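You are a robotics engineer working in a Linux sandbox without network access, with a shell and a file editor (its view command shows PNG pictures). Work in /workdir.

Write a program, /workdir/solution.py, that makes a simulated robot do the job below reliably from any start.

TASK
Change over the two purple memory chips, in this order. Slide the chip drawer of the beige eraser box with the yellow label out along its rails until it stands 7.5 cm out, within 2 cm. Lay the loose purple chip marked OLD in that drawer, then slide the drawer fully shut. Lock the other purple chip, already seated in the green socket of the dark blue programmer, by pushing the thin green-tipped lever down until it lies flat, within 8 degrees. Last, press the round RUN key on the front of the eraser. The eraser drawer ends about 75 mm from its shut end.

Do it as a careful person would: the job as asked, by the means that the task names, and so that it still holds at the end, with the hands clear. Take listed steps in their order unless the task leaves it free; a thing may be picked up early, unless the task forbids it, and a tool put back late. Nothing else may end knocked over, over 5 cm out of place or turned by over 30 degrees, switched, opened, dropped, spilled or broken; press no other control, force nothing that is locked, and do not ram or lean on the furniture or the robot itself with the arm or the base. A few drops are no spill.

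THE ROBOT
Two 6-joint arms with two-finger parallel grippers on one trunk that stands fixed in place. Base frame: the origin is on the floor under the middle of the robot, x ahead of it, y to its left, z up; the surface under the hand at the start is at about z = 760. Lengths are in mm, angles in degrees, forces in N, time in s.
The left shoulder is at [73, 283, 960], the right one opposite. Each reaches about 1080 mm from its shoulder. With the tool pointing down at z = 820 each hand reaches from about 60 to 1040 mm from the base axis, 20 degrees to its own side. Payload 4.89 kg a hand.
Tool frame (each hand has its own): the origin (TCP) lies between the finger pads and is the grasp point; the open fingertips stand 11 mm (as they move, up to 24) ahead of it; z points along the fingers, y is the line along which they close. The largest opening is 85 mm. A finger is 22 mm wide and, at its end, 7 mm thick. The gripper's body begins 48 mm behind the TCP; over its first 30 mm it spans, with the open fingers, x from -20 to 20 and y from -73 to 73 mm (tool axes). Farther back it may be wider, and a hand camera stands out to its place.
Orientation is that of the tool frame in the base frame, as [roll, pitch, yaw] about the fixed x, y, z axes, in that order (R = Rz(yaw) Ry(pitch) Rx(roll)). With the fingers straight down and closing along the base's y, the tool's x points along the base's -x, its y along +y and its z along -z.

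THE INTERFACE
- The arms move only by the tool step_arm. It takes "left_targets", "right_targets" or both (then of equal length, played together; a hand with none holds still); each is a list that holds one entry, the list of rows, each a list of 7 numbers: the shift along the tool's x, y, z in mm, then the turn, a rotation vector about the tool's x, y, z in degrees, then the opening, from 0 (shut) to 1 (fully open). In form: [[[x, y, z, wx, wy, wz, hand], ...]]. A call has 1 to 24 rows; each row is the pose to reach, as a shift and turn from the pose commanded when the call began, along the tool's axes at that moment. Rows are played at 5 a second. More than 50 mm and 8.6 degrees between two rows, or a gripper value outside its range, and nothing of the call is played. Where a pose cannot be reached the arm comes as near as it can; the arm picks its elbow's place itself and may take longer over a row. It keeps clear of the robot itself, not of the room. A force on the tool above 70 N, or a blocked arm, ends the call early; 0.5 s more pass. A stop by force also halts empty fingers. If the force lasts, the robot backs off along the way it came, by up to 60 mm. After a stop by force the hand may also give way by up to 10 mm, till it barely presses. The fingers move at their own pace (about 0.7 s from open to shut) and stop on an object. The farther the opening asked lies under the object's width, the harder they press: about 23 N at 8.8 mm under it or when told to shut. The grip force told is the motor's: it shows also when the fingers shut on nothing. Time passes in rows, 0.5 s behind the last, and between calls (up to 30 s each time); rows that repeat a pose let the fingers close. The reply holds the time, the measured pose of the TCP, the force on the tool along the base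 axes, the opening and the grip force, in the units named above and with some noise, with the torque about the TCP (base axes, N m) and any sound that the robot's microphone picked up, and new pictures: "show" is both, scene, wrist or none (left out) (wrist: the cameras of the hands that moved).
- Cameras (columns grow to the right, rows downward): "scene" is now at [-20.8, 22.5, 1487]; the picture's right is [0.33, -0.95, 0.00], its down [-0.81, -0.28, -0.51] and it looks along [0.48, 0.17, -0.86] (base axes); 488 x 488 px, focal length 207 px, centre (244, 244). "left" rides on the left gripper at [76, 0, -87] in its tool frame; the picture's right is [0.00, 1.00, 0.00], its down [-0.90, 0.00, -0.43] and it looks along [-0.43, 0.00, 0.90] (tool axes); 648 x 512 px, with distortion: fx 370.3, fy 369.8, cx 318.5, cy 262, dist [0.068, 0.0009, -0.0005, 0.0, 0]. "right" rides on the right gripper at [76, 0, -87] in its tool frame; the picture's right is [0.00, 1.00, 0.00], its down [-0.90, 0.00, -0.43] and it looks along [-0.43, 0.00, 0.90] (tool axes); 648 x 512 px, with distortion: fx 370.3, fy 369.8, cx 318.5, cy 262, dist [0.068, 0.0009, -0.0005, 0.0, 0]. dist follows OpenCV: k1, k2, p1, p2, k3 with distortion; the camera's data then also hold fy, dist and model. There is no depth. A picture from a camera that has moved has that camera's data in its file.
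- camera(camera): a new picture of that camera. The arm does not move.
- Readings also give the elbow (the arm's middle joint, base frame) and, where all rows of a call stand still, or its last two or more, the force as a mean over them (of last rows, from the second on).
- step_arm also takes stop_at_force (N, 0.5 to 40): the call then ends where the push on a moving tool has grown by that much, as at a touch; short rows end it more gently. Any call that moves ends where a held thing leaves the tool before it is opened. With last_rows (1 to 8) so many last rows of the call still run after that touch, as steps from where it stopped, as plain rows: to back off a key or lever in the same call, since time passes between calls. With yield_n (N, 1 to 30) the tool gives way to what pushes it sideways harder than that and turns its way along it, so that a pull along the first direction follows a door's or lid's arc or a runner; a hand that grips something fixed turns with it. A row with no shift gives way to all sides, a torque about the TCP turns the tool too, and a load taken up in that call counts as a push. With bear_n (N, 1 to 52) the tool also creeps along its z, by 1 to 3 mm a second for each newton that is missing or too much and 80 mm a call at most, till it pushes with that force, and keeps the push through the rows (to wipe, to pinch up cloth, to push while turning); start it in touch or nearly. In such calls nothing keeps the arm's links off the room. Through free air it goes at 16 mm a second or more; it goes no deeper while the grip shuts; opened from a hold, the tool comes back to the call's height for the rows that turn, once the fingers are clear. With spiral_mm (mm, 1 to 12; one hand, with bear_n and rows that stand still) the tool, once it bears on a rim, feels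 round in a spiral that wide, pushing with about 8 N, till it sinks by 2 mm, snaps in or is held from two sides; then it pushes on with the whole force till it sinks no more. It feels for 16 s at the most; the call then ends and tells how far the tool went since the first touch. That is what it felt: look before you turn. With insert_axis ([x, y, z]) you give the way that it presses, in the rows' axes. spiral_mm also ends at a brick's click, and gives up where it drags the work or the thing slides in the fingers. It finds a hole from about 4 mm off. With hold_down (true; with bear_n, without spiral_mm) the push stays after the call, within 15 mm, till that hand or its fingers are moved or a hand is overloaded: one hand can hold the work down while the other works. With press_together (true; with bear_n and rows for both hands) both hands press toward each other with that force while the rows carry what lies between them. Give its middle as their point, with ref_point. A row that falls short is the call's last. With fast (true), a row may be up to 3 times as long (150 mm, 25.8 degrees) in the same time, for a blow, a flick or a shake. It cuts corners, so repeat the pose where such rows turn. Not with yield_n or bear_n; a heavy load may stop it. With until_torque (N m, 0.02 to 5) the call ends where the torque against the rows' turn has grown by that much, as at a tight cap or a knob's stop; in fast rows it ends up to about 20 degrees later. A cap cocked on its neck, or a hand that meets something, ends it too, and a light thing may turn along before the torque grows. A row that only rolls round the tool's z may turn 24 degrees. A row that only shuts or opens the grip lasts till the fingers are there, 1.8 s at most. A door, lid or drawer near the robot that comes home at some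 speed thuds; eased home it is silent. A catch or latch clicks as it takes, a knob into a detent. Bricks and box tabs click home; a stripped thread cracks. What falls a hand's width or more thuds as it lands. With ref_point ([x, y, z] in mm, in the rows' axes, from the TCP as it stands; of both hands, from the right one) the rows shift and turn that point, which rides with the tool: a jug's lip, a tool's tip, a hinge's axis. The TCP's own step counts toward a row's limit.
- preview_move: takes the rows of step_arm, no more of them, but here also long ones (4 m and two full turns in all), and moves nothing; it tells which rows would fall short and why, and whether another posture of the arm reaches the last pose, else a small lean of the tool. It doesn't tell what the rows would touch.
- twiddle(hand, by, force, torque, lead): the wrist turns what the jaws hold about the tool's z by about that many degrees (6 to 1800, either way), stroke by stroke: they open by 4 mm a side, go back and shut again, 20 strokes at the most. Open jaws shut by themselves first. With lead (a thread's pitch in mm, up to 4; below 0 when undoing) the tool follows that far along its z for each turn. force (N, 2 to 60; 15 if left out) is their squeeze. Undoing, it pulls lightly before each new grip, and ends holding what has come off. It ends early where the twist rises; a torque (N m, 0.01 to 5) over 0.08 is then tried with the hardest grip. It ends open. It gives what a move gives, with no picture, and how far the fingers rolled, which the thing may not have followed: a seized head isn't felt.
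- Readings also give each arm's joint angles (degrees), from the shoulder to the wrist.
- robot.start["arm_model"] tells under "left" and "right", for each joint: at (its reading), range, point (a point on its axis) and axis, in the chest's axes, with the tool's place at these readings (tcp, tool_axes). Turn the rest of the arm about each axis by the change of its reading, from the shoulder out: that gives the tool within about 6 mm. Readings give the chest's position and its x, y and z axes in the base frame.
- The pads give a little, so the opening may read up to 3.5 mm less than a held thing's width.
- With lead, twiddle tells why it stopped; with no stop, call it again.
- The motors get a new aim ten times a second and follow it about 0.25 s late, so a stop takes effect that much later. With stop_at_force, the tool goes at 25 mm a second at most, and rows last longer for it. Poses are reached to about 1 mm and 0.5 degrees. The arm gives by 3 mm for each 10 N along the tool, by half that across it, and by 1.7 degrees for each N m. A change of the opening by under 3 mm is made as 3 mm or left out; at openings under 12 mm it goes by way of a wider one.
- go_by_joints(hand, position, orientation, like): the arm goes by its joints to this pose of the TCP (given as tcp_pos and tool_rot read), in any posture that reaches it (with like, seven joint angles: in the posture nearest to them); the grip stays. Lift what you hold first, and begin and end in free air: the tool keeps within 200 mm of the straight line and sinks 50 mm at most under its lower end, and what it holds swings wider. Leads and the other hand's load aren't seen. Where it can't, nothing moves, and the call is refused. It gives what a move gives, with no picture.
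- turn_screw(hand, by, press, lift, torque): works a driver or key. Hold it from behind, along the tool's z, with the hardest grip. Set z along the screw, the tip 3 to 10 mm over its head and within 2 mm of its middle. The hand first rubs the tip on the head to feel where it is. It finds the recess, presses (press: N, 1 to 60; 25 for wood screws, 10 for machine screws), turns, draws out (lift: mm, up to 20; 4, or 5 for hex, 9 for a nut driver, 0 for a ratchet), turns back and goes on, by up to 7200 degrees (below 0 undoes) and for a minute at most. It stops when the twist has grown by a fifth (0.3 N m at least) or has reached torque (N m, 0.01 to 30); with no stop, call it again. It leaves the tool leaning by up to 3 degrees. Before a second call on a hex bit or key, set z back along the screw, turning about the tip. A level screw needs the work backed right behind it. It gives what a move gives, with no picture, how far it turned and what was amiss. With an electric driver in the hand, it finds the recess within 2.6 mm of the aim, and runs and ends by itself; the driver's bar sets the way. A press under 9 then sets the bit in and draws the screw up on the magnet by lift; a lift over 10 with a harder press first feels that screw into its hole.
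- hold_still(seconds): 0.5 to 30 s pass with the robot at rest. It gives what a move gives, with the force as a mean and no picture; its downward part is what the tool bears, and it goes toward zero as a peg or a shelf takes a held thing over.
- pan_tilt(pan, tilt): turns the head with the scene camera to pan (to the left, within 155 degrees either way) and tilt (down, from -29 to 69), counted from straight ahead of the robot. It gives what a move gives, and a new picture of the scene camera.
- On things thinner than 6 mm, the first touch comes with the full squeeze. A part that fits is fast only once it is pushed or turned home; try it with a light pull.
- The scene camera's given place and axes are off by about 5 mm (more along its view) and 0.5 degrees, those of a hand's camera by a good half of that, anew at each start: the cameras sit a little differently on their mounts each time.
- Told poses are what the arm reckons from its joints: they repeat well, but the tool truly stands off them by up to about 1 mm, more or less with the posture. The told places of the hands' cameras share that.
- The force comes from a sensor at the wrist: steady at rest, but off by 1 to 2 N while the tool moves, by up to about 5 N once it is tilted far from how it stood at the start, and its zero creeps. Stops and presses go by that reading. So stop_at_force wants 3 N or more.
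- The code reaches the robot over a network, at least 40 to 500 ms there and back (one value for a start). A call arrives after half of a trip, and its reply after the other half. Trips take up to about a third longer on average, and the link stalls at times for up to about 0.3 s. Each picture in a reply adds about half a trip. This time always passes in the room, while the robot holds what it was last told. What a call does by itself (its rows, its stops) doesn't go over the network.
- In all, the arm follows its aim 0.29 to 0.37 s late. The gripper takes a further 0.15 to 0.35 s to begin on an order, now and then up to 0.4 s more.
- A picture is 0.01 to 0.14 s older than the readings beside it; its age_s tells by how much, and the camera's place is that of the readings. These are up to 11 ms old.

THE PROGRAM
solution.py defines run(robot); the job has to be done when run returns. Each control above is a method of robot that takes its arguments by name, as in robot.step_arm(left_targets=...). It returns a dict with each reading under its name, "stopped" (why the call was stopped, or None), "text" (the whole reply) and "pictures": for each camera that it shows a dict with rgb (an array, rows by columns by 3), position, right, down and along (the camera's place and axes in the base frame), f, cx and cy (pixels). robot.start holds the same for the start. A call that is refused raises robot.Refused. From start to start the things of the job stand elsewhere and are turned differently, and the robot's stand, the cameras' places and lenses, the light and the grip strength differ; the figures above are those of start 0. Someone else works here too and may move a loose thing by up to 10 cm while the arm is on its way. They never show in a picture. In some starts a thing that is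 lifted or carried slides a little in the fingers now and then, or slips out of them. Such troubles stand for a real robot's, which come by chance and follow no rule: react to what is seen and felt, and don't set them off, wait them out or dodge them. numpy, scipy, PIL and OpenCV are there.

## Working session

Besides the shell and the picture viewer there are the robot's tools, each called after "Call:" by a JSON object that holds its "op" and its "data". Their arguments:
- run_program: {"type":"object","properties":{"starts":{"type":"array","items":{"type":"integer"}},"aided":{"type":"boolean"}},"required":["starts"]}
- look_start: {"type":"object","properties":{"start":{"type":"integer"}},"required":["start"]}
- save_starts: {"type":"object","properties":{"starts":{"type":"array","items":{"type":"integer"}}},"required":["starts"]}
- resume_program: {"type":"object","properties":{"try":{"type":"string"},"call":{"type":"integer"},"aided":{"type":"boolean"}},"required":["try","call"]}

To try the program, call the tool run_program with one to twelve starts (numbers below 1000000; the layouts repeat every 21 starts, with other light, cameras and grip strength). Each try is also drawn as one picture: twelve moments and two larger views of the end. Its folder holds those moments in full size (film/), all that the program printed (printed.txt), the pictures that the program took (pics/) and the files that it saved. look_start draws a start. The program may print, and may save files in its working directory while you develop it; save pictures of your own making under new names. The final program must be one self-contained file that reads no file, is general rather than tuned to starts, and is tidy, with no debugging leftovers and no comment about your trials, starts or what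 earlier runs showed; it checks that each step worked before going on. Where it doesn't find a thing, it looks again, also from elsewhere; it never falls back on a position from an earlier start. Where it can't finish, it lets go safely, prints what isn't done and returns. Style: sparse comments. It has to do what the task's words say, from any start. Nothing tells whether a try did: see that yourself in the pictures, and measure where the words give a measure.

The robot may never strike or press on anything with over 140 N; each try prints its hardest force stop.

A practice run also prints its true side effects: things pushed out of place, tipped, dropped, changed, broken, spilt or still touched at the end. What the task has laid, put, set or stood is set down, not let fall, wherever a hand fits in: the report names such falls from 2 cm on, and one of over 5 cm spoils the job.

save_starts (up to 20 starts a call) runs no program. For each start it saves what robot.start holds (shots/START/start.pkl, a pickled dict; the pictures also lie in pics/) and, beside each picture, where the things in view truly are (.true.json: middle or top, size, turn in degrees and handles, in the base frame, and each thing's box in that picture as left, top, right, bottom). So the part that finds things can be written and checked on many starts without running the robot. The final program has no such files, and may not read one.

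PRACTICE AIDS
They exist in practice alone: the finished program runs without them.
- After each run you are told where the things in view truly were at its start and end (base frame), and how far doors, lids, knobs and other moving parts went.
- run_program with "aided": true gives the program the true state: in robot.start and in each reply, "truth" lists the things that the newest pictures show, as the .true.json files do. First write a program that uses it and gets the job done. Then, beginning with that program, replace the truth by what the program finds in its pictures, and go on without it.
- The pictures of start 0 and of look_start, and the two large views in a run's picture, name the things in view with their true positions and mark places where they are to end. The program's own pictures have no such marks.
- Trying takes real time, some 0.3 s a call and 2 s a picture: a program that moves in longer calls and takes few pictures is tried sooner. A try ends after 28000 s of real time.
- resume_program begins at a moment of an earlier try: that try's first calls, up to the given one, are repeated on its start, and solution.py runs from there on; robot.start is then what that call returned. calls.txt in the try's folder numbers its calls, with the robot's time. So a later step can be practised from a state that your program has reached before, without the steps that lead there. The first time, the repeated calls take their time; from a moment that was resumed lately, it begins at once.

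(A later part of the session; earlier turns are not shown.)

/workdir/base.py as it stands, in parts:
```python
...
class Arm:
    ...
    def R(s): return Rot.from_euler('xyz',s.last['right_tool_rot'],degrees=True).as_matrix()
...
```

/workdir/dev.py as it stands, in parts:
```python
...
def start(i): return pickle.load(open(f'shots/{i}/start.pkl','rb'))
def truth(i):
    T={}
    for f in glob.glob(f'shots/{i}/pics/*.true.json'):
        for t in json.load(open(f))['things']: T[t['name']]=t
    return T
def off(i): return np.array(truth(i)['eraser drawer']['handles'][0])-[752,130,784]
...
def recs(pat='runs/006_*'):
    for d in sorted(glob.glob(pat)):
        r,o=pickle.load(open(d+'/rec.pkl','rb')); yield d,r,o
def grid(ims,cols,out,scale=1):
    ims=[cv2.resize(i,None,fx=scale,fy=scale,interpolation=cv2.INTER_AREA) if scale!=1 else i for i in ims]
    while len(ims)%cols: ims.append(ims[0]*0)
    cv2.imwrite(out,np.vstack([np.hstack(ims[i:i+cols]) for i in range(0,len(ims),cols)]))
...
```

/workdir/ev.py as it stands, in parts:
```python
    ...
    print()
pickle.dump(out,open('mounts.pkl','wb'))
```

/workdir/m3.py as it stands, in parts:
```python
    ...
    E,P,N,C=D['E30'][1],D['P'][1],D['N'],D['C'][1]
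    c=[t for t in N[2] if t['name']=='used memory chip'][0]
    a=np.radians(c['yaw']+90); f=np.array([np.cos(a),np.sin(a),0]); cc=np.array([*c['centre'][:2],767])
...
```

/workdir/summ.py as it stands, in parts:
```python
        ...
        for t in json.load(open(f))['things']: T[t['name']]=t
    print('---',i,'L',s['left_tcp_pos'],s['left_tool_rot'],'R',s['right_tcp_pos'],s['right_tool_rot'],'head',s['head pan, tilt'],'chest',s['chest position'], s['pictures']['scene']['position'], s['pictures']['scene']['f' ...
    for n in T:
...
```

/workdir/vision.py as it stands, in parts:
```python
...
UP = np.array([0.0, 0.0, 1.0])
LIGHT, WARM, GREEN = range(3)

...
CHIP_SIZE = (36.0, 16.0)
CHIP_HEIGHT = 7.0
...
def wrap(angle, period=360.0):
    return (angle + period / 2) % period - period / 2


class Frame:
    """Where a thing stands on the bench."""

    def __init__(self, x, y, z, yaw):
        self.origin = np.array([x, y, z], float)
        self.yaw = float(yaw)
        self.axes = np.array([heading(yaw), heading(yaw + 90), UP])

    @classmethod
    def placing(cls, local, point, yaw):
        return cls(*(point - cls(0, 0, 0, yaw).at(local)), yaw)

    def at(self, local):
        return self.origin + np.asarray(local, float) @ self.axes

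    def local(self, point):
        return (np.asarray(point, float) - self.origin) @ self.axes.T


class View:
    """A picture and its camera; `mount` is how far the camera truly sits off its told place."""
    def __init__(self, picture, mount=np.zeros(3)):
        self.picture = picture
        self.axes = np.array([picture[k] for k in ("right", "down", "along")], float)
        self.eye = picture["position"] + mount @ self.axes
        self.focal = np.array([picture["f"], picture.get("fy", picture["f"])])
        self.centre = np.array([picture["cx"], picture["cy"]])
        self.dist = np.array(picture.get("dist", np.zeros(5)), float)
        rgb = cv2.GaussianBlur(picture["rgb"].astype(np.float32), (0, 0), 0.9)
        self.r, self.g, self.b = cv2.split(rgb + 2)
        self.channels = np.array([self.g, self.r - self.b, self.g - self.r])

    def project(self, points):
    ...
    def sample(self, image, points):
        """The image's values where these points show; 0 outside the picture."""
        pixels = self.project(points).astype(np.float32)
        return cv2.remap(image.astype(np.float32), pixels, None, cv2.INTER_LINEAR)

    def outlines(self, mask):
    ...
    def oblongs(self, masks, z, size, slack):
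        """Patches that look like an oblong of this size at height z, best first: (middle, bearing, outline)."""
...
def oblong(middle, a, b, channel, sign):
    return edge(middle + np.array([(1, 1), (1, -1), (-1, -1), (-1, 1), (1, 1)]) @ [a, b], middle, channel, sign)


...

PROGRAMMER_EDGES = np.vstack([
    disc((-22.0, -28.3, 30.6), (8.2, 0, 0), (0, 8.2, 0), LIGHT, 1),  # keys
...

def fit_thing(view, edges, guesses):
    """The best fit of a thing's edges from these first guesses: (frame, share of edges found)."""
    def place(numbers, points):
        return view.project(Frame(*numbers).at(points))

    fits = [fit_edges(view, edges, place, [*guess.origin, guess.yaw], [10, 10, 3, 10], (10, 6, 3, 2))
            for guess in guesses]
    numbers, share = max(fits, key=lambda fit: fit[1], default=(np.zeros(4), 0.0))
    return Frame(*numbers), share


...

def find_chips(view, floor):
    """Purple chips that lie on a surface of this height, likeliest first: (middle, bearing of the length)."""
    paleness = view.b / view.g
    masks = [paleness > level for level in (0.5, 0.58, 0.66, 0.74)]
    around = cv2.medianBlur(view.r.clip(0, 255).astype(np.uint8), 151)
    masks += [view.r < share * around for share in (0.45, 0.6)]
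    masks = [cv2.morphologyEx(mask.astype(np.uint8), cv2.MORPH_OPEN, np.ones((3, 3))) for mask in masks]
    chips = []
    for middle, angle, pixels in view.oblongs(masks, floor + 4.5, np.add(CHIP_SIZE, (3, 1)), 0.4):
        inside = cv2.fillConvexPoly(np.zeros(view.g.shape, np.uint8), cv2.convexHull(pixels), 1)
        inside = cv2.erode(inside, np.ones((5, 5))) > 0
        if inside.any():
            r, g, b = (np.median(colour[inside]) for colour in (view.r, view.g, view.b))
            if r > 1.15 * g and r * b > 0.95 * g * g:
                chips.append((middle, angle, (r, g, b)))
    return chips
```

```bash
cd /workdir && python3 - <<'E'
s=open('vision.py').read()
a=s.index('def find_chips')
s=s[:a]+'''def find_chips(view, floor):
    """Frames of the purple chips that lie on a lighter surface of this height, likeliest first; x is their length."""
    around = cv2.medianBlur(view.r.clip(0, 255).astype(np.uint8), 101)
    masks = [view.b > level * view.g for level in (0.5, 0.58, 0.66, 0.74)]
    masks += [view.r < level * around for level in (0.45, 0.6)]
    masks += [view.g < level * cv2.medianBlur(view.g.clip(0, 255).astype(np.uint8), 61) for level in (0.6, 0.75)]
    masks = [cv2.morphologyEx(mask.astype(np.uint8), cv2.MORPH_OPEN, np.ones((3, 3))) for mask in masks]
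    chips = []
    for middle, angle, _ in view.oblongs(masks, floor + 4.5, np.add(CHIP_SIZE, (3, 1)), 0.4):
        chip = Frame(*middle[:2], floor, angle)
        top = chip.at(patch((-15, 15), (-5, 5), CHIP_HEIGHT))
        ring = chip.at(oblong((0, 0, 4.0), (27, 0, 0), (0, 16, 0), LIGHT, 1)[:, :3])
        r, g, b = (np.median(view.sample(colour, top)) for colour in (view.r, view.g, view.b))
        purple = r > 1.1 * g and r * b > 0.95 * g * g
        chip.st=(r,g,b,np.mean(view.sample(view.g, ring) > 1.3 * g))
        if purple and np.mean(view.sample(view.g, ring) > 1.3 * g) > 0.6:
            chips.append(chip)
    return chips
'''
s=s.replace('''        pixels = self.project(points).astype(np.float32)
        return cv2.remap(image.astype(np.float32), pixels, None, cv2.INTER_LINEAR)
''','''        return map_coordinates(image.astype(np.float32), self.project(points).T[::-1], order=1)
''')
s=s.replace('''class Frame:''','''def patch(xs, ys, z):
    """Points 1 mm apart that fill a level oblong."""
    return np.array([(x, y, z) for x in np.arange(xs[0], xs[1] + 0.5) for y in np.arange(ys[0], ys[1] + 0.5)])


class Frame:''')
open('vision.py','w').write(s)
E
cat > evc.py <<'E'
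from dev import *
import vision as V, time
np.set_printoptions(precision=1,suppress=True,linewidth=200)
M=pickle.load(open('mounts.pkl','rb'))
def rep(tag,v,c,fl=760):
    cs=V.find_chips(v,fl); cc=np.array(c['centre']); good=[k for k in cs if np.linalg.norm((k.origin-cc)[:2])<9]; bad=[k for k in cs if k not in good]
    s=f'{tag} {len(good)}/{len(bad)}'
    if good: k=good[0]; s+=' %s %.0f rg%.2f p%.2f ring%.2f'%((k.origin-cc)[:2],V.wrap(k.yaw-c['yaw']-90,180),k.st[0]/k.st[1],k.st[0]*k.st[2]/k.st[1]**2,k.st[3])
    if bad: s+=' BAD %s %s'%(bad[0].origin[:2],np.array(bad[0].st))
    return s
for i,(d,r,o) in enumerate(recs()):
    print(d[9:])
    for x in r:
        v=V.View(x[1],M[i]); c=[t for t in x[2] if t['name']=='used memory chip']
        c=c[0] if c else dict(centre=[0,0,0],yaw=0)
        if x[0] in ('H','H2'): continue
        s=rep(x[0],v,c,770.5 if x[0] in('E75','E75c') else 760)
        if x[0] in ('C','N','G','E75c') or '0/0' not in s: print('   ',s)
for i in range(21):
    s=start(i)
    for cam in ('right','left'):
        v=V.View(s['pictures'][cam]); c=truth(i)['used memory chip']; px=v.project(c['centre'])
        t=rep(cam,v,c)
        if (0<px[0]<648 and 0<px[1]<512) or '0/0' not in t: print(i,t,px)
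E
time python3 evc.py
```

```text
start1
    S 0/7 BAD [753.6 202.7] [17.8  9.3  5.9  0.7]
    C 8/11 [-0.4 -0. ] 1 rg1.65 p1.36 ring1.00 BAD [894.3  88.6] [40.6 24.9 17.2  0.6]
    P 0/6 BAD [ 773.  -112.9] [27.  19.4 15.7  0.8]
    E30 0/1 BAD [928.6  29.2] [26.9 15.9  9.   1. ]
    E75 0/2 BAD [827.4  96.4] [55.  33.  19.1  0.7]
    C 8/9 [-0.1  0.2] -0 rg1.63 p1.36 ring1.00 BAD [638.7 221.2] [21.1 13.3  9.8  0.9]
    N 7/1 [0.4 0.1] 0 rg1.64 p1.41 ring1.00 BAD [549.8 184.3] [30.5 15.3  7.4  0.7]
    G 8/1 [0.2 0.2] 1 rg1.66 p1.44 ring1.00 BAD [525.4  29.3] [28.2 14.1  6.9  0.7]
    E75c 0/3 BAD [837.4  33.3] [43.  26.5 18.6  0.8]
    E0 0/1 BAD [922.8  69.7] [32.2 16.5 10.3  0.7]
    P88 0/4 BAD [840.  103.3] [38.3 24.5 16.4  0.8]
start10
    S 6/4 [0.5 1. ] 2 rg1.48 p1.17 ring0.83 BAD [ 843.5 -191.4] [41.  30.1 21.5  0.8]
    C 7/7 [0.5 0.1] 0 rg1.43 p1.25 ring0.95 BAD [901.6  40. ] [45.8 32.3 24.1  0.7]
    P 0/4 BAD [ 773.2 -162.8] [23.2 19.6 16.7  0.8]
    C 7/7 [0.6 0. ] -1 rg1.44 p1.25 ring0.95 BAD [642.7 172.3] [19.5 14.5 11.8  0.9]
    N 5/4 [1.1 0.4] -0 rg1.42 p1.24 ring0.80 BAD [296.7 192.7] [26.3 16.1  9.4  0.7]
    G 5/5 [0.6 0.8] -0 rg1.43 p1.33 ring1.00 BAD [664.5 243.4] [17.5  9.7  5.1  0.9]
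    C 0/7 BAD [642.6 171.3] [20.8 15.7 13.1  1. ]
    N 7/5 [1.  0.6] 1 rg1.36 p1.13 ring0.85 BAD [673.  154.5] [10.3  7.7  5.9  0.7]
    G 7/0 [1.2 0.6] -1 rg1.38 p1.21 ring0.83
    E75c 1/1 [ 0.4 -0.4] 0 rg1.49 p1.30 ring0.66 BAD [836.6 -14.3] [38.1 28.2 22.2  0.8]
    E0 0/2 BAD [938.4  84.3] [48.5 33.2 25.1  0.7]
    P88 0/4 BAD [ 774.2 -162.6] [23.4 19.5 16.8  0.8]
start15
    S 8/4 [ 3.5 -2. ] -2 rg1.48 p1.25 ring1.00 BAD [774.4 -44.5] [64.1 46.6 42.8  1. ]
    C 8/8 [ 2.  -1.4] -0 rg1.50 p1.29 ring1.00 BAD [901.3 -11.5] [34.  23.5 17.5  0.6]
    P 5/4 [ 1.4 -0.4] -1 rg1.45 p1.34 ring0.81 BAD [838.3   1.9] [29.1 19.7 13.3  0.8]
    E30 0/2 BAD [931.2 -72.8] [17.1 11.1  6.9  1. ]
    E75 0/1 BAD [828.9  -4.6] [42.5 26.7 16.8  0.8]
    C 7/4 [ 1.8 -1. ] 1 rg1.51 p1.28 ring1.00 BAD [643.6 120. ] [14.9 10.6  8.8  1. ]
    N 5/1 [0.6 0.4] 0 rg1.38 p1.27 ring0.95 BAD [602.  137.9] [12.7  9.   6.6  0.8]
    G 5/8 [0.7 0.5] 0 rg1.40 p1.26 ring0.84 BAD [702.8 -58.4] [14.2 12.3 11.1  1. ]
    E75c 1/1 [ 1.6 -1.4] -1 rg1.64 p1.49 ring0.77 BAD [839.2 -74. ] [30.3 21.  15.9  0.9]
    E0 0/2 BAD [927.9 -74.6] [24.  16.1 12.7  0.8]
    P88 0/5 BAD [961.1  82.4] [16.3 11.7  9.1  0.8]
start20
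    S 8/11 [-0.5 -0.2] 0 rg1.41 p1.27 ring1.00 BAD [657.4 260.8] [9.1 6.6 5.  0.8]
    C 7/5 [-1.3  1.3] -1 rg1.38 p1.26 ring0.88 BAD [ 596.6 -125.8] [26.7 16.7 10.8  0.7]
    P 0/7 BAD [671.1 -61.8] [13.2 11.1  9.2  0.8]
    C 6/5 [-1.6  0.8] 0 rg1.37 p1.30 ring0.87 BAD [548.6 243.3] [18.3 14.3 11.1  0.7]
    N 5/3 [-0.3  0. ] -0 rg1.40 p1.32 ring0.76 BAD [ 677.2 -153.9] [13.  11.2  9.6  0.8]
    G 5/2 [ 0.4 -0. ] 0 rg1.42 p1.33 ring0.80 BAD [614.8 -81.5] [18.2 13.3 10.7  0.9]
    E75c 0/0
    E0 0/2 BAD [829.  183.9] [29.2 20.9 15.8  0.8]
    P88 0/6 BAD [669.9 -62. ] [12.2 10.3  8.7  0.8]
start26
    S 8/3 [ 0.6 -0.7] 1 rg1.56 p1.32 ring1.00 BAD [834.4 113.8] [24.5 15.9 10.6  0.8]
    C 8/5 [-0.1 -0.1] -1 rg1.58 p1.22 ring1.00 BAD [641.4 120.3] [18.4 12.5  9.7  0.9]
    P 0/1 BAD [1080.1   -3.7] [79.2 59.1 60.8  1. ]
    C 8/4 [-0.1 -0.2] -1 rg1.58 p1.24 ring1.00 BAD [849.6 -14.4] [43.7 29.2 20.7  0.7]
    N 8/1 [ 0.1 -0.2] 0 rg1.55 p1.40 ring1.00 BAD [967.3  41.3] [23.4 16.3 11.1  0.7]
    G 7/1 [-0.3 -0.4] 0 rg1.60 p1.43 ring1.00 BAD [563.5 -76.5] [19.4 11.1  6.6  0.7]
    E75c 1/2 [ 0.1 -1.4] -3 rg1.57 p1.34 ring0.66 BAD [838.1 -73.8] [22.4 14.7 10.9  0.9]
    E0 0/1 BAD [920.5 -29.2] [22.2 11.7  6.9  0.7]
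    P88 0/3 BAD [847.6   3.6] [32.7 21.2 13.6  0.8]
start3
    S 0/9 BAD [756.7 109. ] [8.4 5.1 4.5 0.6]
    C 0/9 BAD [841.5 -12.1] [32.  22.1 16.   0.6]
    P 0/3 BAD [788.    6.5] [27.5 19.7 14.3  0.8]
    E30 0/1 BAD [877.1 -72.1] [18.3 12.   7.4  0.9]
    C 0/15 BAD [ 642.5 -267.6] [22.5 13.2  7.6  0.8]
    N 8/14 [-0.2 -1.5] -1 rg1.59 p1.37 ring1.00 BAD [549.3  63. ] [22.5 11.6  6.2  0.8]
    G 7/4 [-0.2 -1.7] -1 rg1.65 p1.46 ring1.00 BAD [553.8 167.9] [7.3 5.5 4.1 0.9]
    E75c 1/1 [-1.7 -0.8] -1 rg1.79 p1.60 ring0.77 BAD [787.1 -64.1] [25.5 17.2 13.2  0.8]
    E0 0/1 BAD [870.  -24.6] [19.2 10.8  6.8  0.7]
    P88 0/6 BAD [ 721.4 -212.4] [15.  12.  10.1  0.8]
start34
    S 8/3 [-2.4 -4. ] -0 rg1.44 p1.30 ring1.00 BAD [ 849.5 -336.3] [25.5 20.1 15.4  0.7]
    C 7/11 [-1.1 -1.5] 0 rg1.36 p1.31 ring1.00 BAD [892.2  37.9] [27.  19.4 15.   1. ]
    P 0/7 BAD [896.6  33.8] [23.8 16.6 12.4  0.7]
    E30 0/2 BAD [882.4  29.4] [25.5 17.3 12.3  0.8]
    E75 0/1 BAD [836.2 -17.4] [32.6 24.6 20.8  0.8]
    C 6/9 [-1.1 -1.2] 0 rg1.37 p1.30 ring1.00 BAD [637.6 168.7] [14.4 11.3 10.2  1. ]
    N 8/2 [ 0.5 -1.3] 1 rg1.35 p1.38 ring1.00 BAD [ 909.  -144.1] [49.  38.9 30.7  0.9]
    G 6/2 [ 0.5 -1.4] 0 rg1.39 p1.33 ring1.00 BAD [716.  -32.5] [8.7 6.  4.5 1. ]
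    C 8/10 [-1. -1.] -0 rg1.41 p1.29 ring1.00 BAD [637.2 169.6] [15.1 11.5 10.2  1. ]
    N 8/3 [ 0.6 -1.1] 1 rg1.39 p1.38 ring1.00 BAD [1181.1   12.5] [60.6 48.7 49.6  1. ]
    G 7/0 [ 1.2 -0.9] -0 rg1.33 p1.33 ring1.00
    E75c 2/2 [-0.2 -1.2] -2 rg1.60 p1.44 ring0.83 BAD [835.7 -17.2] [29.3 22.1 18.4  0.8]
    E0 0/2 BAD [926.3  86.8] [37.5 27.  22.1  0.8]
    P88 0/3 BAD [836.5  52.2] [29.2 22.5 17.2  0.9]
start8
    S 8/4 [ 0.1 -0.2] -1 rg1.42 p1.33 ring1.00 BAD [ 846.3 -331.6] [26.5 20.8 16.   0.7]
    C 8/9 [ 0.  -0.6] -1 rg1.42 p1.31 ring1.00 BAD [896.7  36.2] [25.4 18.9 15.   0.9]
    P 0/9 BAD [838.1  48.1] [32.7 25.  18.2  0.9]
    C 8/6 [-0.1 -0.5] -1 rg1.40 p1.32 ring1.00 BAD [843.4 -11.1] [34.  26.9 22.   0.6]
    N 8/1 [0.4 0.8] -1 rg1.37 p1.27 ring1.00 BAD [ 286.7 -162.3] [24.1 16.5 11.   0.6]
    G 8/8 [0.2 0.7] -0 rg1.38 p1.30 ring1.00 BAD [450.4 131.3] [4.7 4.1 3.5 1. ]
    E75c 1/1 [ 0.2 -0.2] -0 rg1.41 p1.38 ring0.79 BAD [835.   79.1] [49.7 36.3 26.7  0.8]
    E0 0/2 BAD [927.6  86.9] [41.1 30.8 25.1  0.8]
    P88 0/5 BAD [951.3 115.3] [19.2 15.7 13.   0.8]
0 right 0/4 BAD [ 748.7 -240.6] [20.2 14.5 10.4  0.6] [394.4 -74.4]
0 left 0/14 BAD [601.3 519.9] [14.8 10.8  8.2  1. ] [-119.    40.2]
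1 right 0/10 BAD [1028.   135.1] [23.8 16.  11.6  0.6] [348.5  -5.2]
1 left 0/8 BAD [640.2 193.6] [24.9 18.4 14.8  1. ] [-169.6  189.5]
2 right 7/11 [ 0.7 -2.5] 2 rg1.44 p1.18 ring1.00 BAD [ 848.6 -332.7] [33.2 23.3 16.   0.7] [504.1 187.4]
2 left 6/14 [0.4 2.8] 0 rg1.46 p1.12 ring1.00 BAD [736.8 425. ] [21.8 15.4 11.   1. ] [ 32.9 289.8]
3 right 0/4 BAD [ 974.3 -477.8] [5.8 3.1 3.  1. ] [707.5 148.2]
3 left 6/9 [2.9 1.4] -2 rg1.45 p1.21 ring0.99 BAD [845.2 -29.4] [28.6 19.4 14.5  0.9] [230.9 297.2]
4 right 7/3 [ 4.6 -0.7] 2 rg1.42 p1.15 ring1.00 BAD [1046.2 -382.8] [5.9 3.  2.8 1. ] [347.1 109.8]
4 left 0/7 BAD [971.2 667.6] [8.4 5.8 5.1 0.7] [-50.8 115.2]
5 right 8/5 [-1.9  0.3] 1 rg1.40 p1.29 ring1.00 BAD [ 845.6 -200.8] [38.1 27.8 20.4  0.8] [342.6 143.8]
5 left 0/12 BAD [689.8 329.7] [19.1 15.1 11.6  1. ] [-162.7  250.8]
6 right 8/5 [-3.4 -1.6] -1 rg1.53 p1.31 ring1.00 BAD [ 847.9 -336.5] [27.8 20.  13.7  0.7] [526.8  52. ]
6 left 0/11 BAD [732.  453.1] [22.4 16.9 13.8  1. ] [-55.2 154.4]
7 right 8/9 [-0.4 -2.6] -1 rg1.43 p1.26 ring1.00 BAD [715.8  32.8] [49.7 38.6 35.9  0.8] [406.  109.9]
7 left 0/10 BAD [841.8 125.9] [30.7 20.3 13.6  0.9] [-81.4 211.1]
8 right 7/9 [ 0.9 -3.1] -0 rg1.41 p1.27 ring1.00 BAD [772.  -17.6] [57.7 49.1 46.2  0.8] [438.7 117.4]
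8 left 0/9 BAD [688.8 398.4] [21.9 16.9 13.3  1. ] [-198.6  195. ]
9 right 0/8 BAD [ 847.4 -154.6] [28.  19.3 12.9  0.8] [ 660.5 -132.5]
9 left 0/10 BAD [730.  401.7] [8.9 6.7 5.3 0.7] [66.  15.3]
10 right 6/6 [-2.3  3.9] -0 rg1.47 p1.23 ring0.92 BAD [924.9  94.3] [34.3 26.8 20.3  1. ] [613.8 171.8]
10 left 4/7 [ 0.1 -3.3] -3 rg1.41 p1.16 ring0.80 BAD [692.3 408.8] [22.9 16.9 12.2  1. ] [166.6 268.7]
11 right 7/7 [0.1 0.2] 0 rg1.48 p1.24 ring1.00 BAD [ 852.6 -106.6] [44.1 30.3 21.1  0.8] [472.7 148.2]
11 left 7/9 [-0.6 -0.7] -0 rg1.41 p1.21 ring1.00 BAD [642.2 196.7] [26.7 20.7 16.7  0.9] [120.8 213.5]
12 right 7/12 [-1.4 -7.6] 0 rg1.45 p1.36 ring1.00 BAD [840.5 -77.4] [51.3 36.9 30.7  0.7] [333.6 228.7]
12 left 0/1 BAD [607.2 348.7] [24.9 17.7 11.9  1. ] [  7.3 290.3]
13 right 6/14 [ 0.  -2.1] -0 rg1.47 p1.17 ring1.00 BAD [1029.2 -436.6] [8.  2.9 2.9 1. ] [425.6 237.7]
13 left 8/5 [2.9 3. ] 2 rg1.40 p1.23 ring1.00 BAD [641.7 146.2] [20.5 16.1 14.1  0.9] [ 20.1 286.8]
14 right 7/8 [ 0.1 -3.8] -1 rg1.59 p1.30 ring1.00 BAD [1112.9  210.4] [12.6  9.2  7.   0.6] [388.1  90.5]
14 left 0/8 BAD [588.7 191.1] [23.  16.8 12.7  0.9] [-209.5  172.4]
15 right 7/6 [ 2.4 -1.4] 0 rg1.48 p1.29 ring1.00 BAD [1028.2 -477.6] [7.6 2.9 2.6 1. ] [577.8 149.7]
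15 left 7/7 [-0.9 -5.7] -1 rg1.32 p1.21 ring1.00 BAD [939.1  -5.5] [28.  20.6 14.9  0.9] [ 72.9 281.8]
16 right 7/6 [2.8 2.7] -2 rg1.42 p1.28 ring1.00 BAD [ 975.4 -534.4] [20.1 16.7 13.3  0.6] [524.6 225.8]
16 left 6/13 [-2.3  0.4] 2 rg1.38 p1.16 ring0.87 BAD [883.5  65.5] [35.4 25.7 19.   0.6] [135.6 274.7]
17 right 8/6 [ 2.9 -6.9] -1 rg1.53 p1.35 ring1.00 BAD [1077.8 -623.1] [15.9 11.5  8.2  0.6] [532.3  88.6]
17 left 7/14 [-0.9 -2.4] -0 rg1.41 p1.10 ring1.00 BAD [778.5 394.3] [20.  15.2 11.2  1. ] [ 38.4 256. ]
18 right 7/7 [ 1.2 -2.1] 3 rg1.36 p1.24 ring1.00 BAD [ 800.5 -106.9] [36.4 26.9 20.   0.9] [412.9 177.2]
18 left 7/10 [-0.8  0.6] 3 rg1.43 p1.20 ring1.00 BAD [664.6 456.1] [28.5 20.9 16.2  1. ] [ 42.5 241.7]
19 right 8/6 [0.5 3.8] 0 rg1.39 p1.24 ring1.00 BAD [ 719.6 -204.1] [10.7  8.6  6.9  0.7] [613.7 114.8]
19 left 7/14 [ 0.3 -1.9] 1 rg1.44 p1.23 ring1.00 BAD [668.4 451.9] [25.7 19.2 14.6  1. ] [152.7 195.6]
20 right 7/4 [-1.8 -1.2] -4 rg1.46 p1.25 ring1.00 BAD [747.7 -55.2] [39.3 27.7 20.1  0.7] [317.8 190.8]
20 left 7/9 [-1.2  4.7] 2 rg1.44 p1.17 ring1.00 BAD [539.3 221.9] [16.8 12.2  9.3  0.7] [ 71.6 292.4]
real	0m9.499s
user	0m9.293s
sys	0m0.401s
```

```bash
cd /workdir && python3 - <<'E'
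from dev import *
import vision as V
M=pickle.load(open('mounts.pkl','rb')); rows=[[],[],[],[]]
for i,(d,r,o) in enumerate(recs()):
    D={}
    for x in r: D.setdefault(x[0],x)
    for k,tag in enumerate(['E75c','E75']):
        v=V.View(D[tag][1],M[i]); f=V.Frame(*(o+[811+39-75,130,760]),0)
        P=f.at(V.patch((-40,40),(-50,50),14)); c=[v.sample(ch,P).reshape(81,101)[::-1,::-1] for ch in (v.b,v.g,v.r)]
        im=(255*(np.dstack(c)/255).clip(0,1)**.6).astype(np.uint8)
        rg=((c[2]/c[1]-1)*255).clip(0,255).astype(np.uint8)
        rows[2*k].append(im); rows[2*k+1].append(np.dstack([rg]*3))
grid([cv2.resize(a,None,fx=1.9,fy=1.9,interpolation=cv2.INTER_CUBIC) for r in rows for a in r],8,'v/s.png')
E
```

```text
(no output)
```

View /workdir/v/s.png

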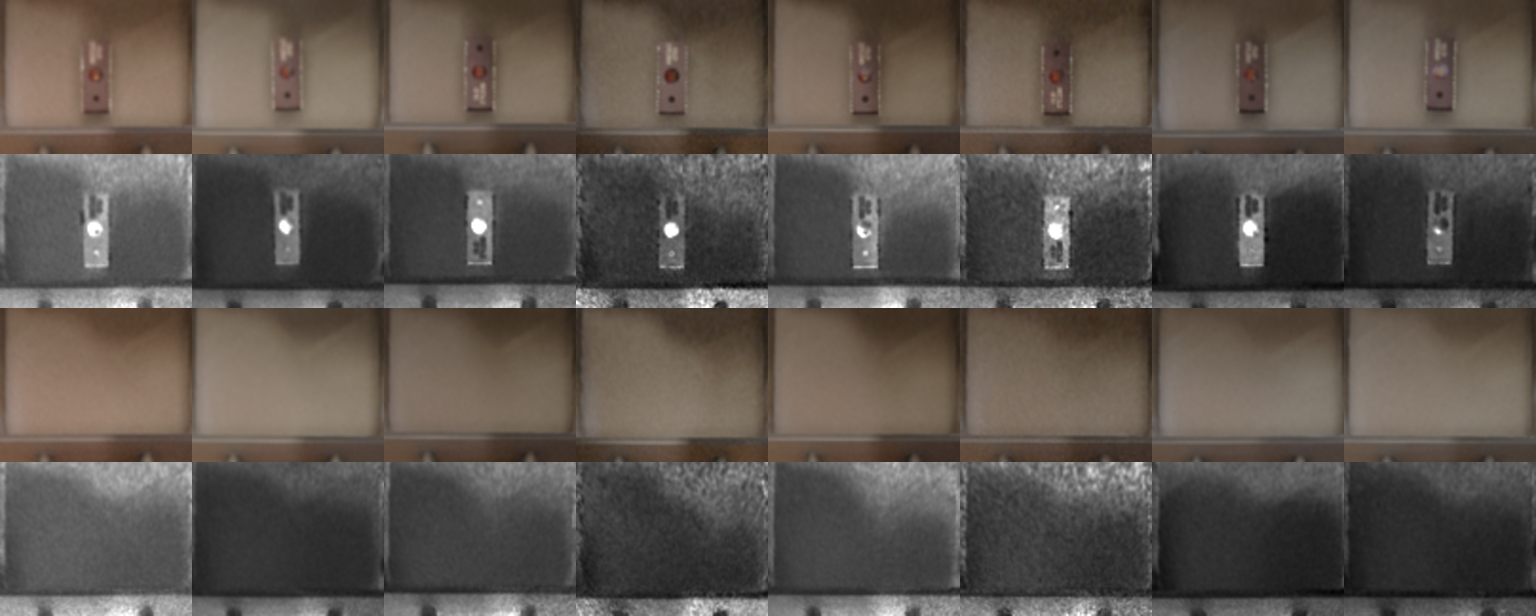

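```bash
cd /workdir && python3 - <<'E'
s=open('vision.py').read()
a=s.index('def find_chips')
s=s[:a]+'''def averager(xs, ys, angle):
    """A filter that takes the mean over this oblong, turned by the angle."""
    x, y, _ = Frame(0, 0, 0, angle).local(patch((-27, 27), (-27, 27), 0)).T
    inside = ((xs[0] <= x) & (x <= xs[1]) & (ys[0] <= y) & (y <= ys[1])).reshape(55, 55)
    return inside.astype(np.float32) / inside.sum()


def find_chip(view, surface, reach, contrast):
    """The frame of a purple chip within reach (x, y) of the surface's origin, or None. Its x is its length.

    It has to stand out on all four sides, which the chip in the green socket does not.
    """
    spots = surface.at(patch((-reach[0], reach[0]), (-reach[1], reach[1]), CHIP_HEIGHT / 2 + 1))
    tint = view.sample(view.channels[PURPLE], spots).reshape(2 * reach[0] + 1, -1)
    parts = [((-16, 16), (-5, 5)), ((-14, 14), (10.5, 14)), ((-14, 14), (-14, -10.5)),
             ((21.5, 25), (-5, 5)), ((-25, -21.5), (-5, 5))]
    found = []
    for angle in range(0, 180, 10):
        top, *sides = (cv2.filter2D(tint, -1, averager(xs, ys, angle)) for xs, ys in parts)
        scores = top - np.max(sides, 0)
        found.append((scores.max(), scores.argmax(), angle))
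    score, spot, angle = max(found)
    guess = Frame(*spots[spot, :2], surface.origin[2], surface.yaw + angle)
    chip, share = fit_thing(view, CHIP_EDGES, [guess], rise=0.01)
    chip.st=(score,share)
    return chip
'''
s=s.replace('LIGHT, WARM, GREEN = range(3)','LIGHT, WARM, GREEN, PURPLE = range(4)')
s=s.replace('''        self.channels = np.array([self.g, self.r - self.b, self.g - self.r])
''','''        purple = np.where(self.r > self.g, 100 * np.log(self.r * self.b / self.g ** 2), 0).clip(-60, 45)
        self.channels = np.array([self.g, self.r - self.b, self.g - self.r, purple])
''')
s=s.replace('def fit_thing(view, edges, guesses):','def fit_thing(view, edges, guesses, rise=3.0):').replace('[10, 10, 3, 10]','[10, 10, rise, 10]')
s=s.replace('''PROGRAMMER_EDGES =''','''CHIP_EDGES = oblong((0, 0, 4.5), (19.0, 0, 0), (0, 8.0, 0), PURPLE, 1)

PROGRAMMER_EDGES =''')
open('vision.py','w').write(s)
E
cat > evc.py <<'E'
from dev import *
import vision as V, time
np.set_printoptions(precision=1,suppress=True,linewidth=200)
M=pickle.load(open('mounts.pkl','rb')); R={}
def rep(tag,v,c,f,reach,name):
    k=V.find_chip(v,f,reach,0); e=(k.origin-c['centre'])[:2]; ok=np.linalg.norm(e)<10
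    R.setdefault((tag,ok),[]).append((k.st[0],k.st[1],np.linalg.norm(e),abs(V.wrap(k.yaw-c['yaw']-90,180)),name,k.origin-f.origin))
for i,(d,r,o) in enumerate(recs()):
    for x in r:
        v=V.View(x[1],M[i]); c=[t for t in x[2] if t['name']=='used memory chip']
        c=c[0] if c else dict(centre=[0,0,0],yaw=0)
        if x[0] in ('H','H2'): continue
        if x[0] in('E75','E75c'): rep('tray',v,c,V.Frame(*(o+[775,130,770.5]),0),(42,54),d[14:]+x[0])
        elif x[0] in 'NG': rep(x[0],v,c,V.Frame(*c['centre'][:2],760,0),(120,120),d[14:]+x[0])
        elif x[0] in 'SCP': rep('far',v,c,V.Frame(*(o+[500,0,760]),0),(250,300),d[14:]+x[0])
for i in range(0,21,2):
    s=start(i)
    for cam in ('right','left'):
        rep('start',V.View(s['pictures'][cam]),truth(i)['used memory chip'],V.Frame(*(off(i)+[500,0,760]),0),(250,300),f'{i}{cam}')
for k in sorted(R):
    a=np.array([x[:4] for x in R[k]]); print(k,len(a),'score',np.sort(a[:,0]).round().astype(int),'share',np.sort(a[:,1]).round(2)[[0,-1]])
    if k[1]: print('    err',a[:,2].mean().round(1),a[:,2].max().round(1),'ang',a[:,3].max().round(1))
    else: print('    ',[(x[4],round(x[0]),round(x[1],2),x[5][:2].round().tolist()) for x in sorted(R[k],key=lambda x:-x[0])[:4]])
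E
time python3 evc.py
```

```text
('G', np.True_) 10 score [58 64 66 68 78 81 82 82 83 89] share [0.7 1. ]
    err 0.9 2.4 ang 2.9
('N', np.True_) 10 score [46 58 70 72 79 79 81 82 87 89] share [0.8 1. ]
    err 0.9 1.7 ang 1.3
('far', np.False_) 10 score [16 18 20 20 22 22 25 30 33 36] share [0.2 0.9]
     [('1S', 36, np.float64(0.5), [205.0, -267.0]), ('3S', 33, np.float64(0.67), [231.0, 299.0]), ('10C', 30, np.float64(0.56), [102.0, 140.0]), ('26P', 25, np.float64(0.57), [244.0, 161.0])]
('far', np.True_) 24 score [37 40 69 71 73 76 76 76 76 76 77 80 80 81 81 81 81 81 82 82 83 83 86 87] share [0.8 1. ]
    err 1.6 4.2 ang 5.4
('start', np.False_) 7 score [25 29 30 30 32 33 35] share [0.  0.9]
     [('12left', 35, np.float64(0.0), [-249.0, 92.0]), ('0left', 33, np.float64(0.46), [141.0, 257.0]), ('8left', 32, np.float64(0.52), [229.0, 258.0]), ('0right', 30, np.float64(0.54), [205.0, -265.0])]
('start', np.True_) 15 score [66 68 69 71 73 74 75 75 77 77 77 79 79 83 86] share [0.9 1. ]
    err 3.2 7.6 ang 3.5
('tray', np.False_) 8 score [4 4 5 5 5 5 6 6] share [0.3 0.6]
     [('3E75', 6, np.float64(0.48), [-40.0, -43.0]), ('26E75', 6, np.float64(0.61), [-40.0, -41.0]), ('1E75', 5, np.float64(0.35), [43.0, 58.0]), ('15E75', 5, np.float64(0.44), [34.0, -52.0])]
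('tray', np.True_) 8 score [25 27 27 28 29 30 31 31] share [0.6 0.8]
    err 1.8 2.9 ang 7.1
real	1m25.104s
user	1m29.645s
sys	0m1.074s
```

```bash
cd /workdir && python3 - <<'E'
from dev import *
import vision as V
M=pickle.load(open('mounts.pkl','rb')); L=[]
for i,(d,r,o) in enumerate(recs()):
    for x in r:
        if x[0] in ('S','C','P','N','G'):
            c=[t for t in x[2] if t['name']=='used memory chip']
            if not c: continue
            v=V.View(x[1],M[i]); k=V.find_chip(v,V.Frame(*c[0]['centre'][:2],760,0),(35,35),0)
            if k.st[0]<67: L.append((k.st[0],d[14:]+x[0],v,c[0]))
A=[];B=[]
for s,n,v,c in sorted(L,key=lambda x:x[0])[:10]:
    P=V.Frame(*c['centre'][:2],760,0).at(V.patch((-40,40),(-40,40),4.5)); ch=[v.sample(ch,P).reshape(81,81)[::-1,::-1] for ch in (v.b,v.g,v.r,v.channels[3])]
    im=cv2.resize((255*(np.dstack(ch[:3])/255).clip(0,1)**.6).astype(np.uint8),None,fx=2,fy=2); cv2.putText(im,f'{n} {s:.0f}',(2,14),0,.5,(0,255,0),1)
    A.append(im); B.append(cv2.resize(np.dstack([((ch[3]+60)*2.4).astype(np.uint8)]*3),None,fx=2,fy=2))
grid(A+B,len(A),'v/s.png')
E
```

```text
(no output)
```

View /workdir/v/s.png

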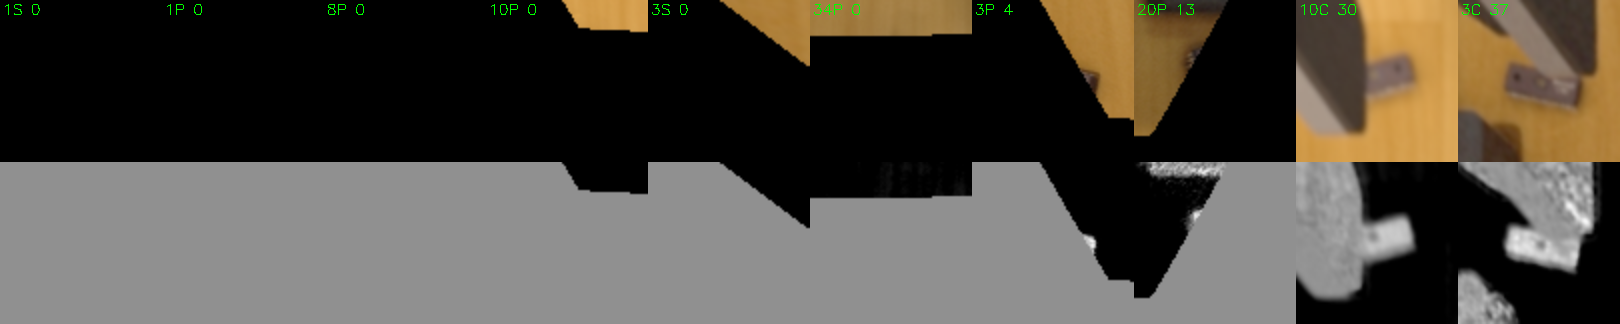

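```bash
cd /workdir && python3 - <<'E'
from dev import *
import vision as V
M=pickle.load(open('mounts.pkl','rb')); L=[]
for i,(d,r,o) in enumerate(recs()):
    for x in r:
        if x[0] in ('N','G'):
            c=[t for t in x[2] if t['name']=='used memory chip']
            v=V.View(x[1],M[i]); k=V.find_chip(v,V.Frame(*c[0]['centre'][:2],760,0),(35,35),0)
            L.append((k.st[0],d[14:]+x[0],v,c[0]))
A=[];B=[]
for s,n,v,c in sorted(L,key=lambda x:x[0])[:7]:
    P=V.Frame(*c['centre'][:2],760,0).at(V.patch((-40,40),(-40,40),4.5)); ch=[v.sample(ch,P).reshape(81,81)[::-1,::-1] for ch in (v.b,v.g,v.r,v.channels[3])]
    im=cv2.resize((255*(np.dstack(ch[:3])/255).clip(0,1)**.6).astype(np.uint8),None,fx=2.6,fy=2.6); cv2.putText(im,f'{n} {s:.0f}',(2,14),0,.5,(0,255,0),1)
    A.append(im); B.append(cv2.resize(np.dstack([((ch[3]+60)*2.4).astype(np.uint8)]*3),None,fx=2.6,fy=2.6))
grid(A+B,len(A),'v/s.png')
E
```

```text
(no output)
```

View /workdir/v/s.png

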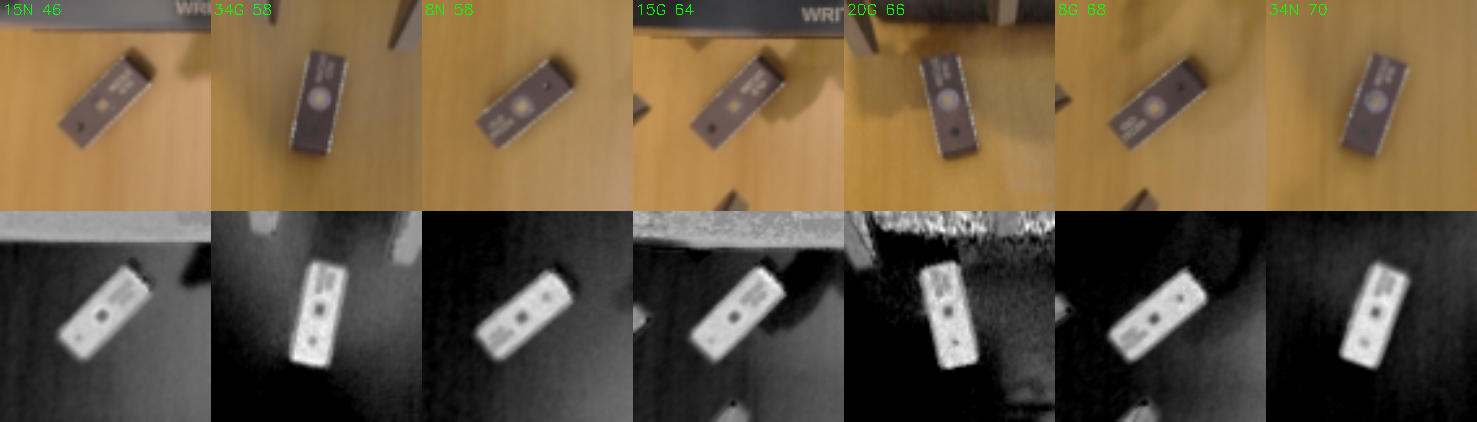

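```bash
cd /workdir && sed -i 's/\.clip(-60, 45)/.clip(-20, 45)/' vision.py && time python3 evc.py
```

```text
('G', np.True_) 10 score [39 41 43 43 44 46 46 47 48 50] share [0.6 0.9]
    err 1.4 2.3 ang 5.2
('N', np.True_) 10 score [38 40 41 41 44 45 46 47 48 51] share [0.5 0.9]
    err 1.2 2.4 ang 5.3
('far', np.False_) 10 score [14 15 15 16 17 17 19 20 24 30] share [0.6 0.8]
     [('3S', 30, np.float64(0.56), [230.0, 299.0]), ('1S', 24, np.float64(0.78), [169.0, 92.0]), ('1P', 20, np.float64(0.72), [181.0, 65.0]), ('10C', 19, np.float64(0.56), [102.0, 136.0])]
('far', np.True_) 24 score [25 28 37 37 38 40 41 41 41 42 42 42 42 42 42 43 43 43 43 44 44 44 48 48] share [0.4 0.8]
    err 1.8 4.2 ang 7.6
('start', np.False_) 7 score [16 17 18 22 23 24 25] share [0.4 0.7]
     [('0right', 25, np.float64(0.5), [163.0, 76.0]), ('0left', 24, np.float64(0.44), [168.0, 39.0]), ('8left', 23, np.float64(0.61), [175.0, 32.0]), ('6left', 22, np.float64(0.5), [176.0, 31.0])]
('start', np.True_) 15 score [33 33 34 37 37 38 38 38 39 39 39 40 40 43 48] share [0.5 0.8]
    err 3.4 7.4 ang 8.1
('tray', np.False_) 8 score [4 4 5 5 5 5 6 6] share [0.3 0.5]
     [('3E75', 6, np.float64(0.52), [-40.0, -43.0]), ('26E75', 6, np.float64(0.3), [-44.0, -45.0]), ('1E75', 5, np.float64(0.35), [48.0, 58.0]), ('15E75', 5, np.float64(0.44), [34.0, -52.0])]
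('tray', np.True_) 8 score [25 27 27 28 29 30 31 31] share [0.6 0.8]
    err 1.8 2.9 ang 7.1
real	1m20.105s
user	1m25.252s
sys	0m1.032s
```

```bash
cd /workdir && sed -i 's/\.clip(-20, 45)/.clip(-55, 40)/; s/scores = top - np.max(sides, 0)/scores = top - np.max(sides, 0) + 2 * np.minimum(top - 15, 0)/' vision.py && time python3 evc.py
```

```text
('G', np.True_) 10 score [58 64 66 68 77 77 78 78 79 84] share [0.8 1. ]
    err 0.8 1.3 ang 1.0
('N', np.True_) 10 score [46 58 70 72 74 75 78 78 81 84] share [0.8 1. ]
    err 0.9 1.7 ang 1.2
('far', np.False_) 10 score [14 15 15 16 17 17 19 20 24 32] share [0.6 0.9]
     [('3S', 32, np.float64(0.57), [228.0, 301.0]), ('1S', 24, np.float64(0.76), [169.0, 93.0]), ('1P', 20, np.float64(0.87), [181.0, 65.0]), ('10C', 19, np.float64(0.63), [259.0, -89.0])]
('far', np.True_) 24 score [35 38 68 69 70 72 72 73 73 74 75 75 76 76 76 77 77 77 77 78 78 79 82 83] share [0.8 1. ]
    err 1.6 4.3 ang 4.2
('start', np.False_) 7 score [16 17 18 22 23 24 25] share [0.4 0.7]
     [('0right', 25, np.float64(0.54), [163.0, 76.0]), ('0left', 24, np.float64(0.43), [168.0, 39.0]), ('8left', 23, np.float64(0.72), [175.0, 31.0]), ('6left', 22, np.float64(0.48), [176.0, 31.0])]
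('start', np.True_) 15 score [58 64 67 68 69 70 71 72 72 73 74 74 74 78 82] share [0.8 1. ]
    err 3.2 7.6 ang 3.5
('tray', np.False_) 8 score [-19 -14 -10  -9  -5  -5   1   4] share [0.4 0.6]
     [('26E75', 4, np.float64(0.56), [-42.0, -49.0]), ('1E75', 1, np.float64(0.59), [-36.0, -40.0]), ('3E75', -5, np.float64(0.5), [-40.0, -42.0]), ('34E75', -5, np.float64(0.43), [-37.0, -41.0])]
('tray', np.True_) 8 score [25 26 27 27 29 29 30 30] share [0.6 0.7]
    err 1.8 3.7 ang 7.3
real	1m21.132s
user	1m26.311s
sys	0m1.010s
```

```bash
cd /workdir && ls runs/003_start0 runs/005_start17 | head -30; grep -rhi -E "click|thud" runs/00[345]*/*.txt | cut -c1-260 | head -12; grep -h "stop stopped" runs/006_start3/log.txt | cut -c130-500; head -c 900 runs/006_start3/calls.txt; cat runs/006_start3/pics/*right.json | head -c 700
```

```text
runs/003_start0:
calls.txt
film
film.png
pics
printed.txt
solution.py

runs/005_start17:
calls.txt
film
film.png
log.txt
log0.txt
pics
printed.txt
solution.py
    ['right_ft_torque: [-0.29, -0.01, 0.11]', 'right_joint angles: [21.8, 75.8, 0.0, 30.4, 134.4, 100.6, 18.8]', 'heard: thud']
key2 [948.5 -10.4 839.1] [-0.92, -0.63, -1.2] click  [([1027.0, 30.0, 773.0], 0.0), ([972.0, -11.0, 824.0], 1.0)]
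ght hand): the force on the tool changed by as much as was asked; the commanded pose now lies on the row's line, as far along as the tool got t 57.6
1 2.1 s step_arm
2 5.2 s step_arm
3 8.2 s step_arm
4 10.6 s step_arm
5 12.5 s step_arm
6 14.8 s step_arm
7 17.4 s step_arm
8 20.3 s step_arm
9 22.6 s step_arm
10 23.8 s step_arm
11 25.9 s step_arm
12 28.2 s step_arm
13 30.6 s step_arm
14 34.1 s step_arm
15 36.4 s step_arm
16 38.6 s step_arm
17 41.2 s step_arm
18 43.8 s step_arm
19 45.9 s step_arm
20 47.9 s step_arm
21 51.0 s step_arm
22 53.6 s step_arm
23 55.3 s step_arm
24 57.6 s step_arm
25 59.9 s step_arm
26 61.5 s step_arm
27 63.4 s step_arm
28 65.3 s step_arm
29 67.4 s step_arm
30 70.1 s step_arm
31 74.0 s step_arm
32 76.5 s step_arm
33 79.4 s step_arm
34 80.9 s step_arm
35 82.9 s step_arm
36 85.7 s step_arm
37 89.2 s step_arm
38 91.9 s step_arm
39 94.4 s step_arm
40 95.8 s step_arm
41 97.6 s step_arm
{"position": [554.2, -352.0, 1171.8], "right": [0.0008, 1.0, -0.0015], "down": [0.9035, -0.0002, 0.4285], "along": [0.4285, -0.0018, -0.9035], "f": 370.3, "cx": 318.5, "cy": 262.0, "fy": 369.8, "dist": [0.068, 0.0009, -0.0005, 0.0, 0], "model": "radial", "age_s": 0.025}{"position": [542.9, -392.1, 1064.7], "right": [-0.4179, 0.9085, -0.0019], "down": [0.6929, 0.3201, 0.6461], "along": [0.5875, 0.2687, -0.7632], "f": 370.3, "cx": 318.5, "cy": 262.0, "fy": 369.8, "dist": [0.068, 0.0009, -0.0005, 0.0, 0], "model": "radial", "age_s": 0.033}{"position": [418.3, -131.1, 1059.0], "right": [-0.0079, 1.0, -0.0021], "down": [0.9002, 0.008, 0.4354], "along": [0.4354, 0.0016, -0.9002], "f": 370.3, "cx":
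```

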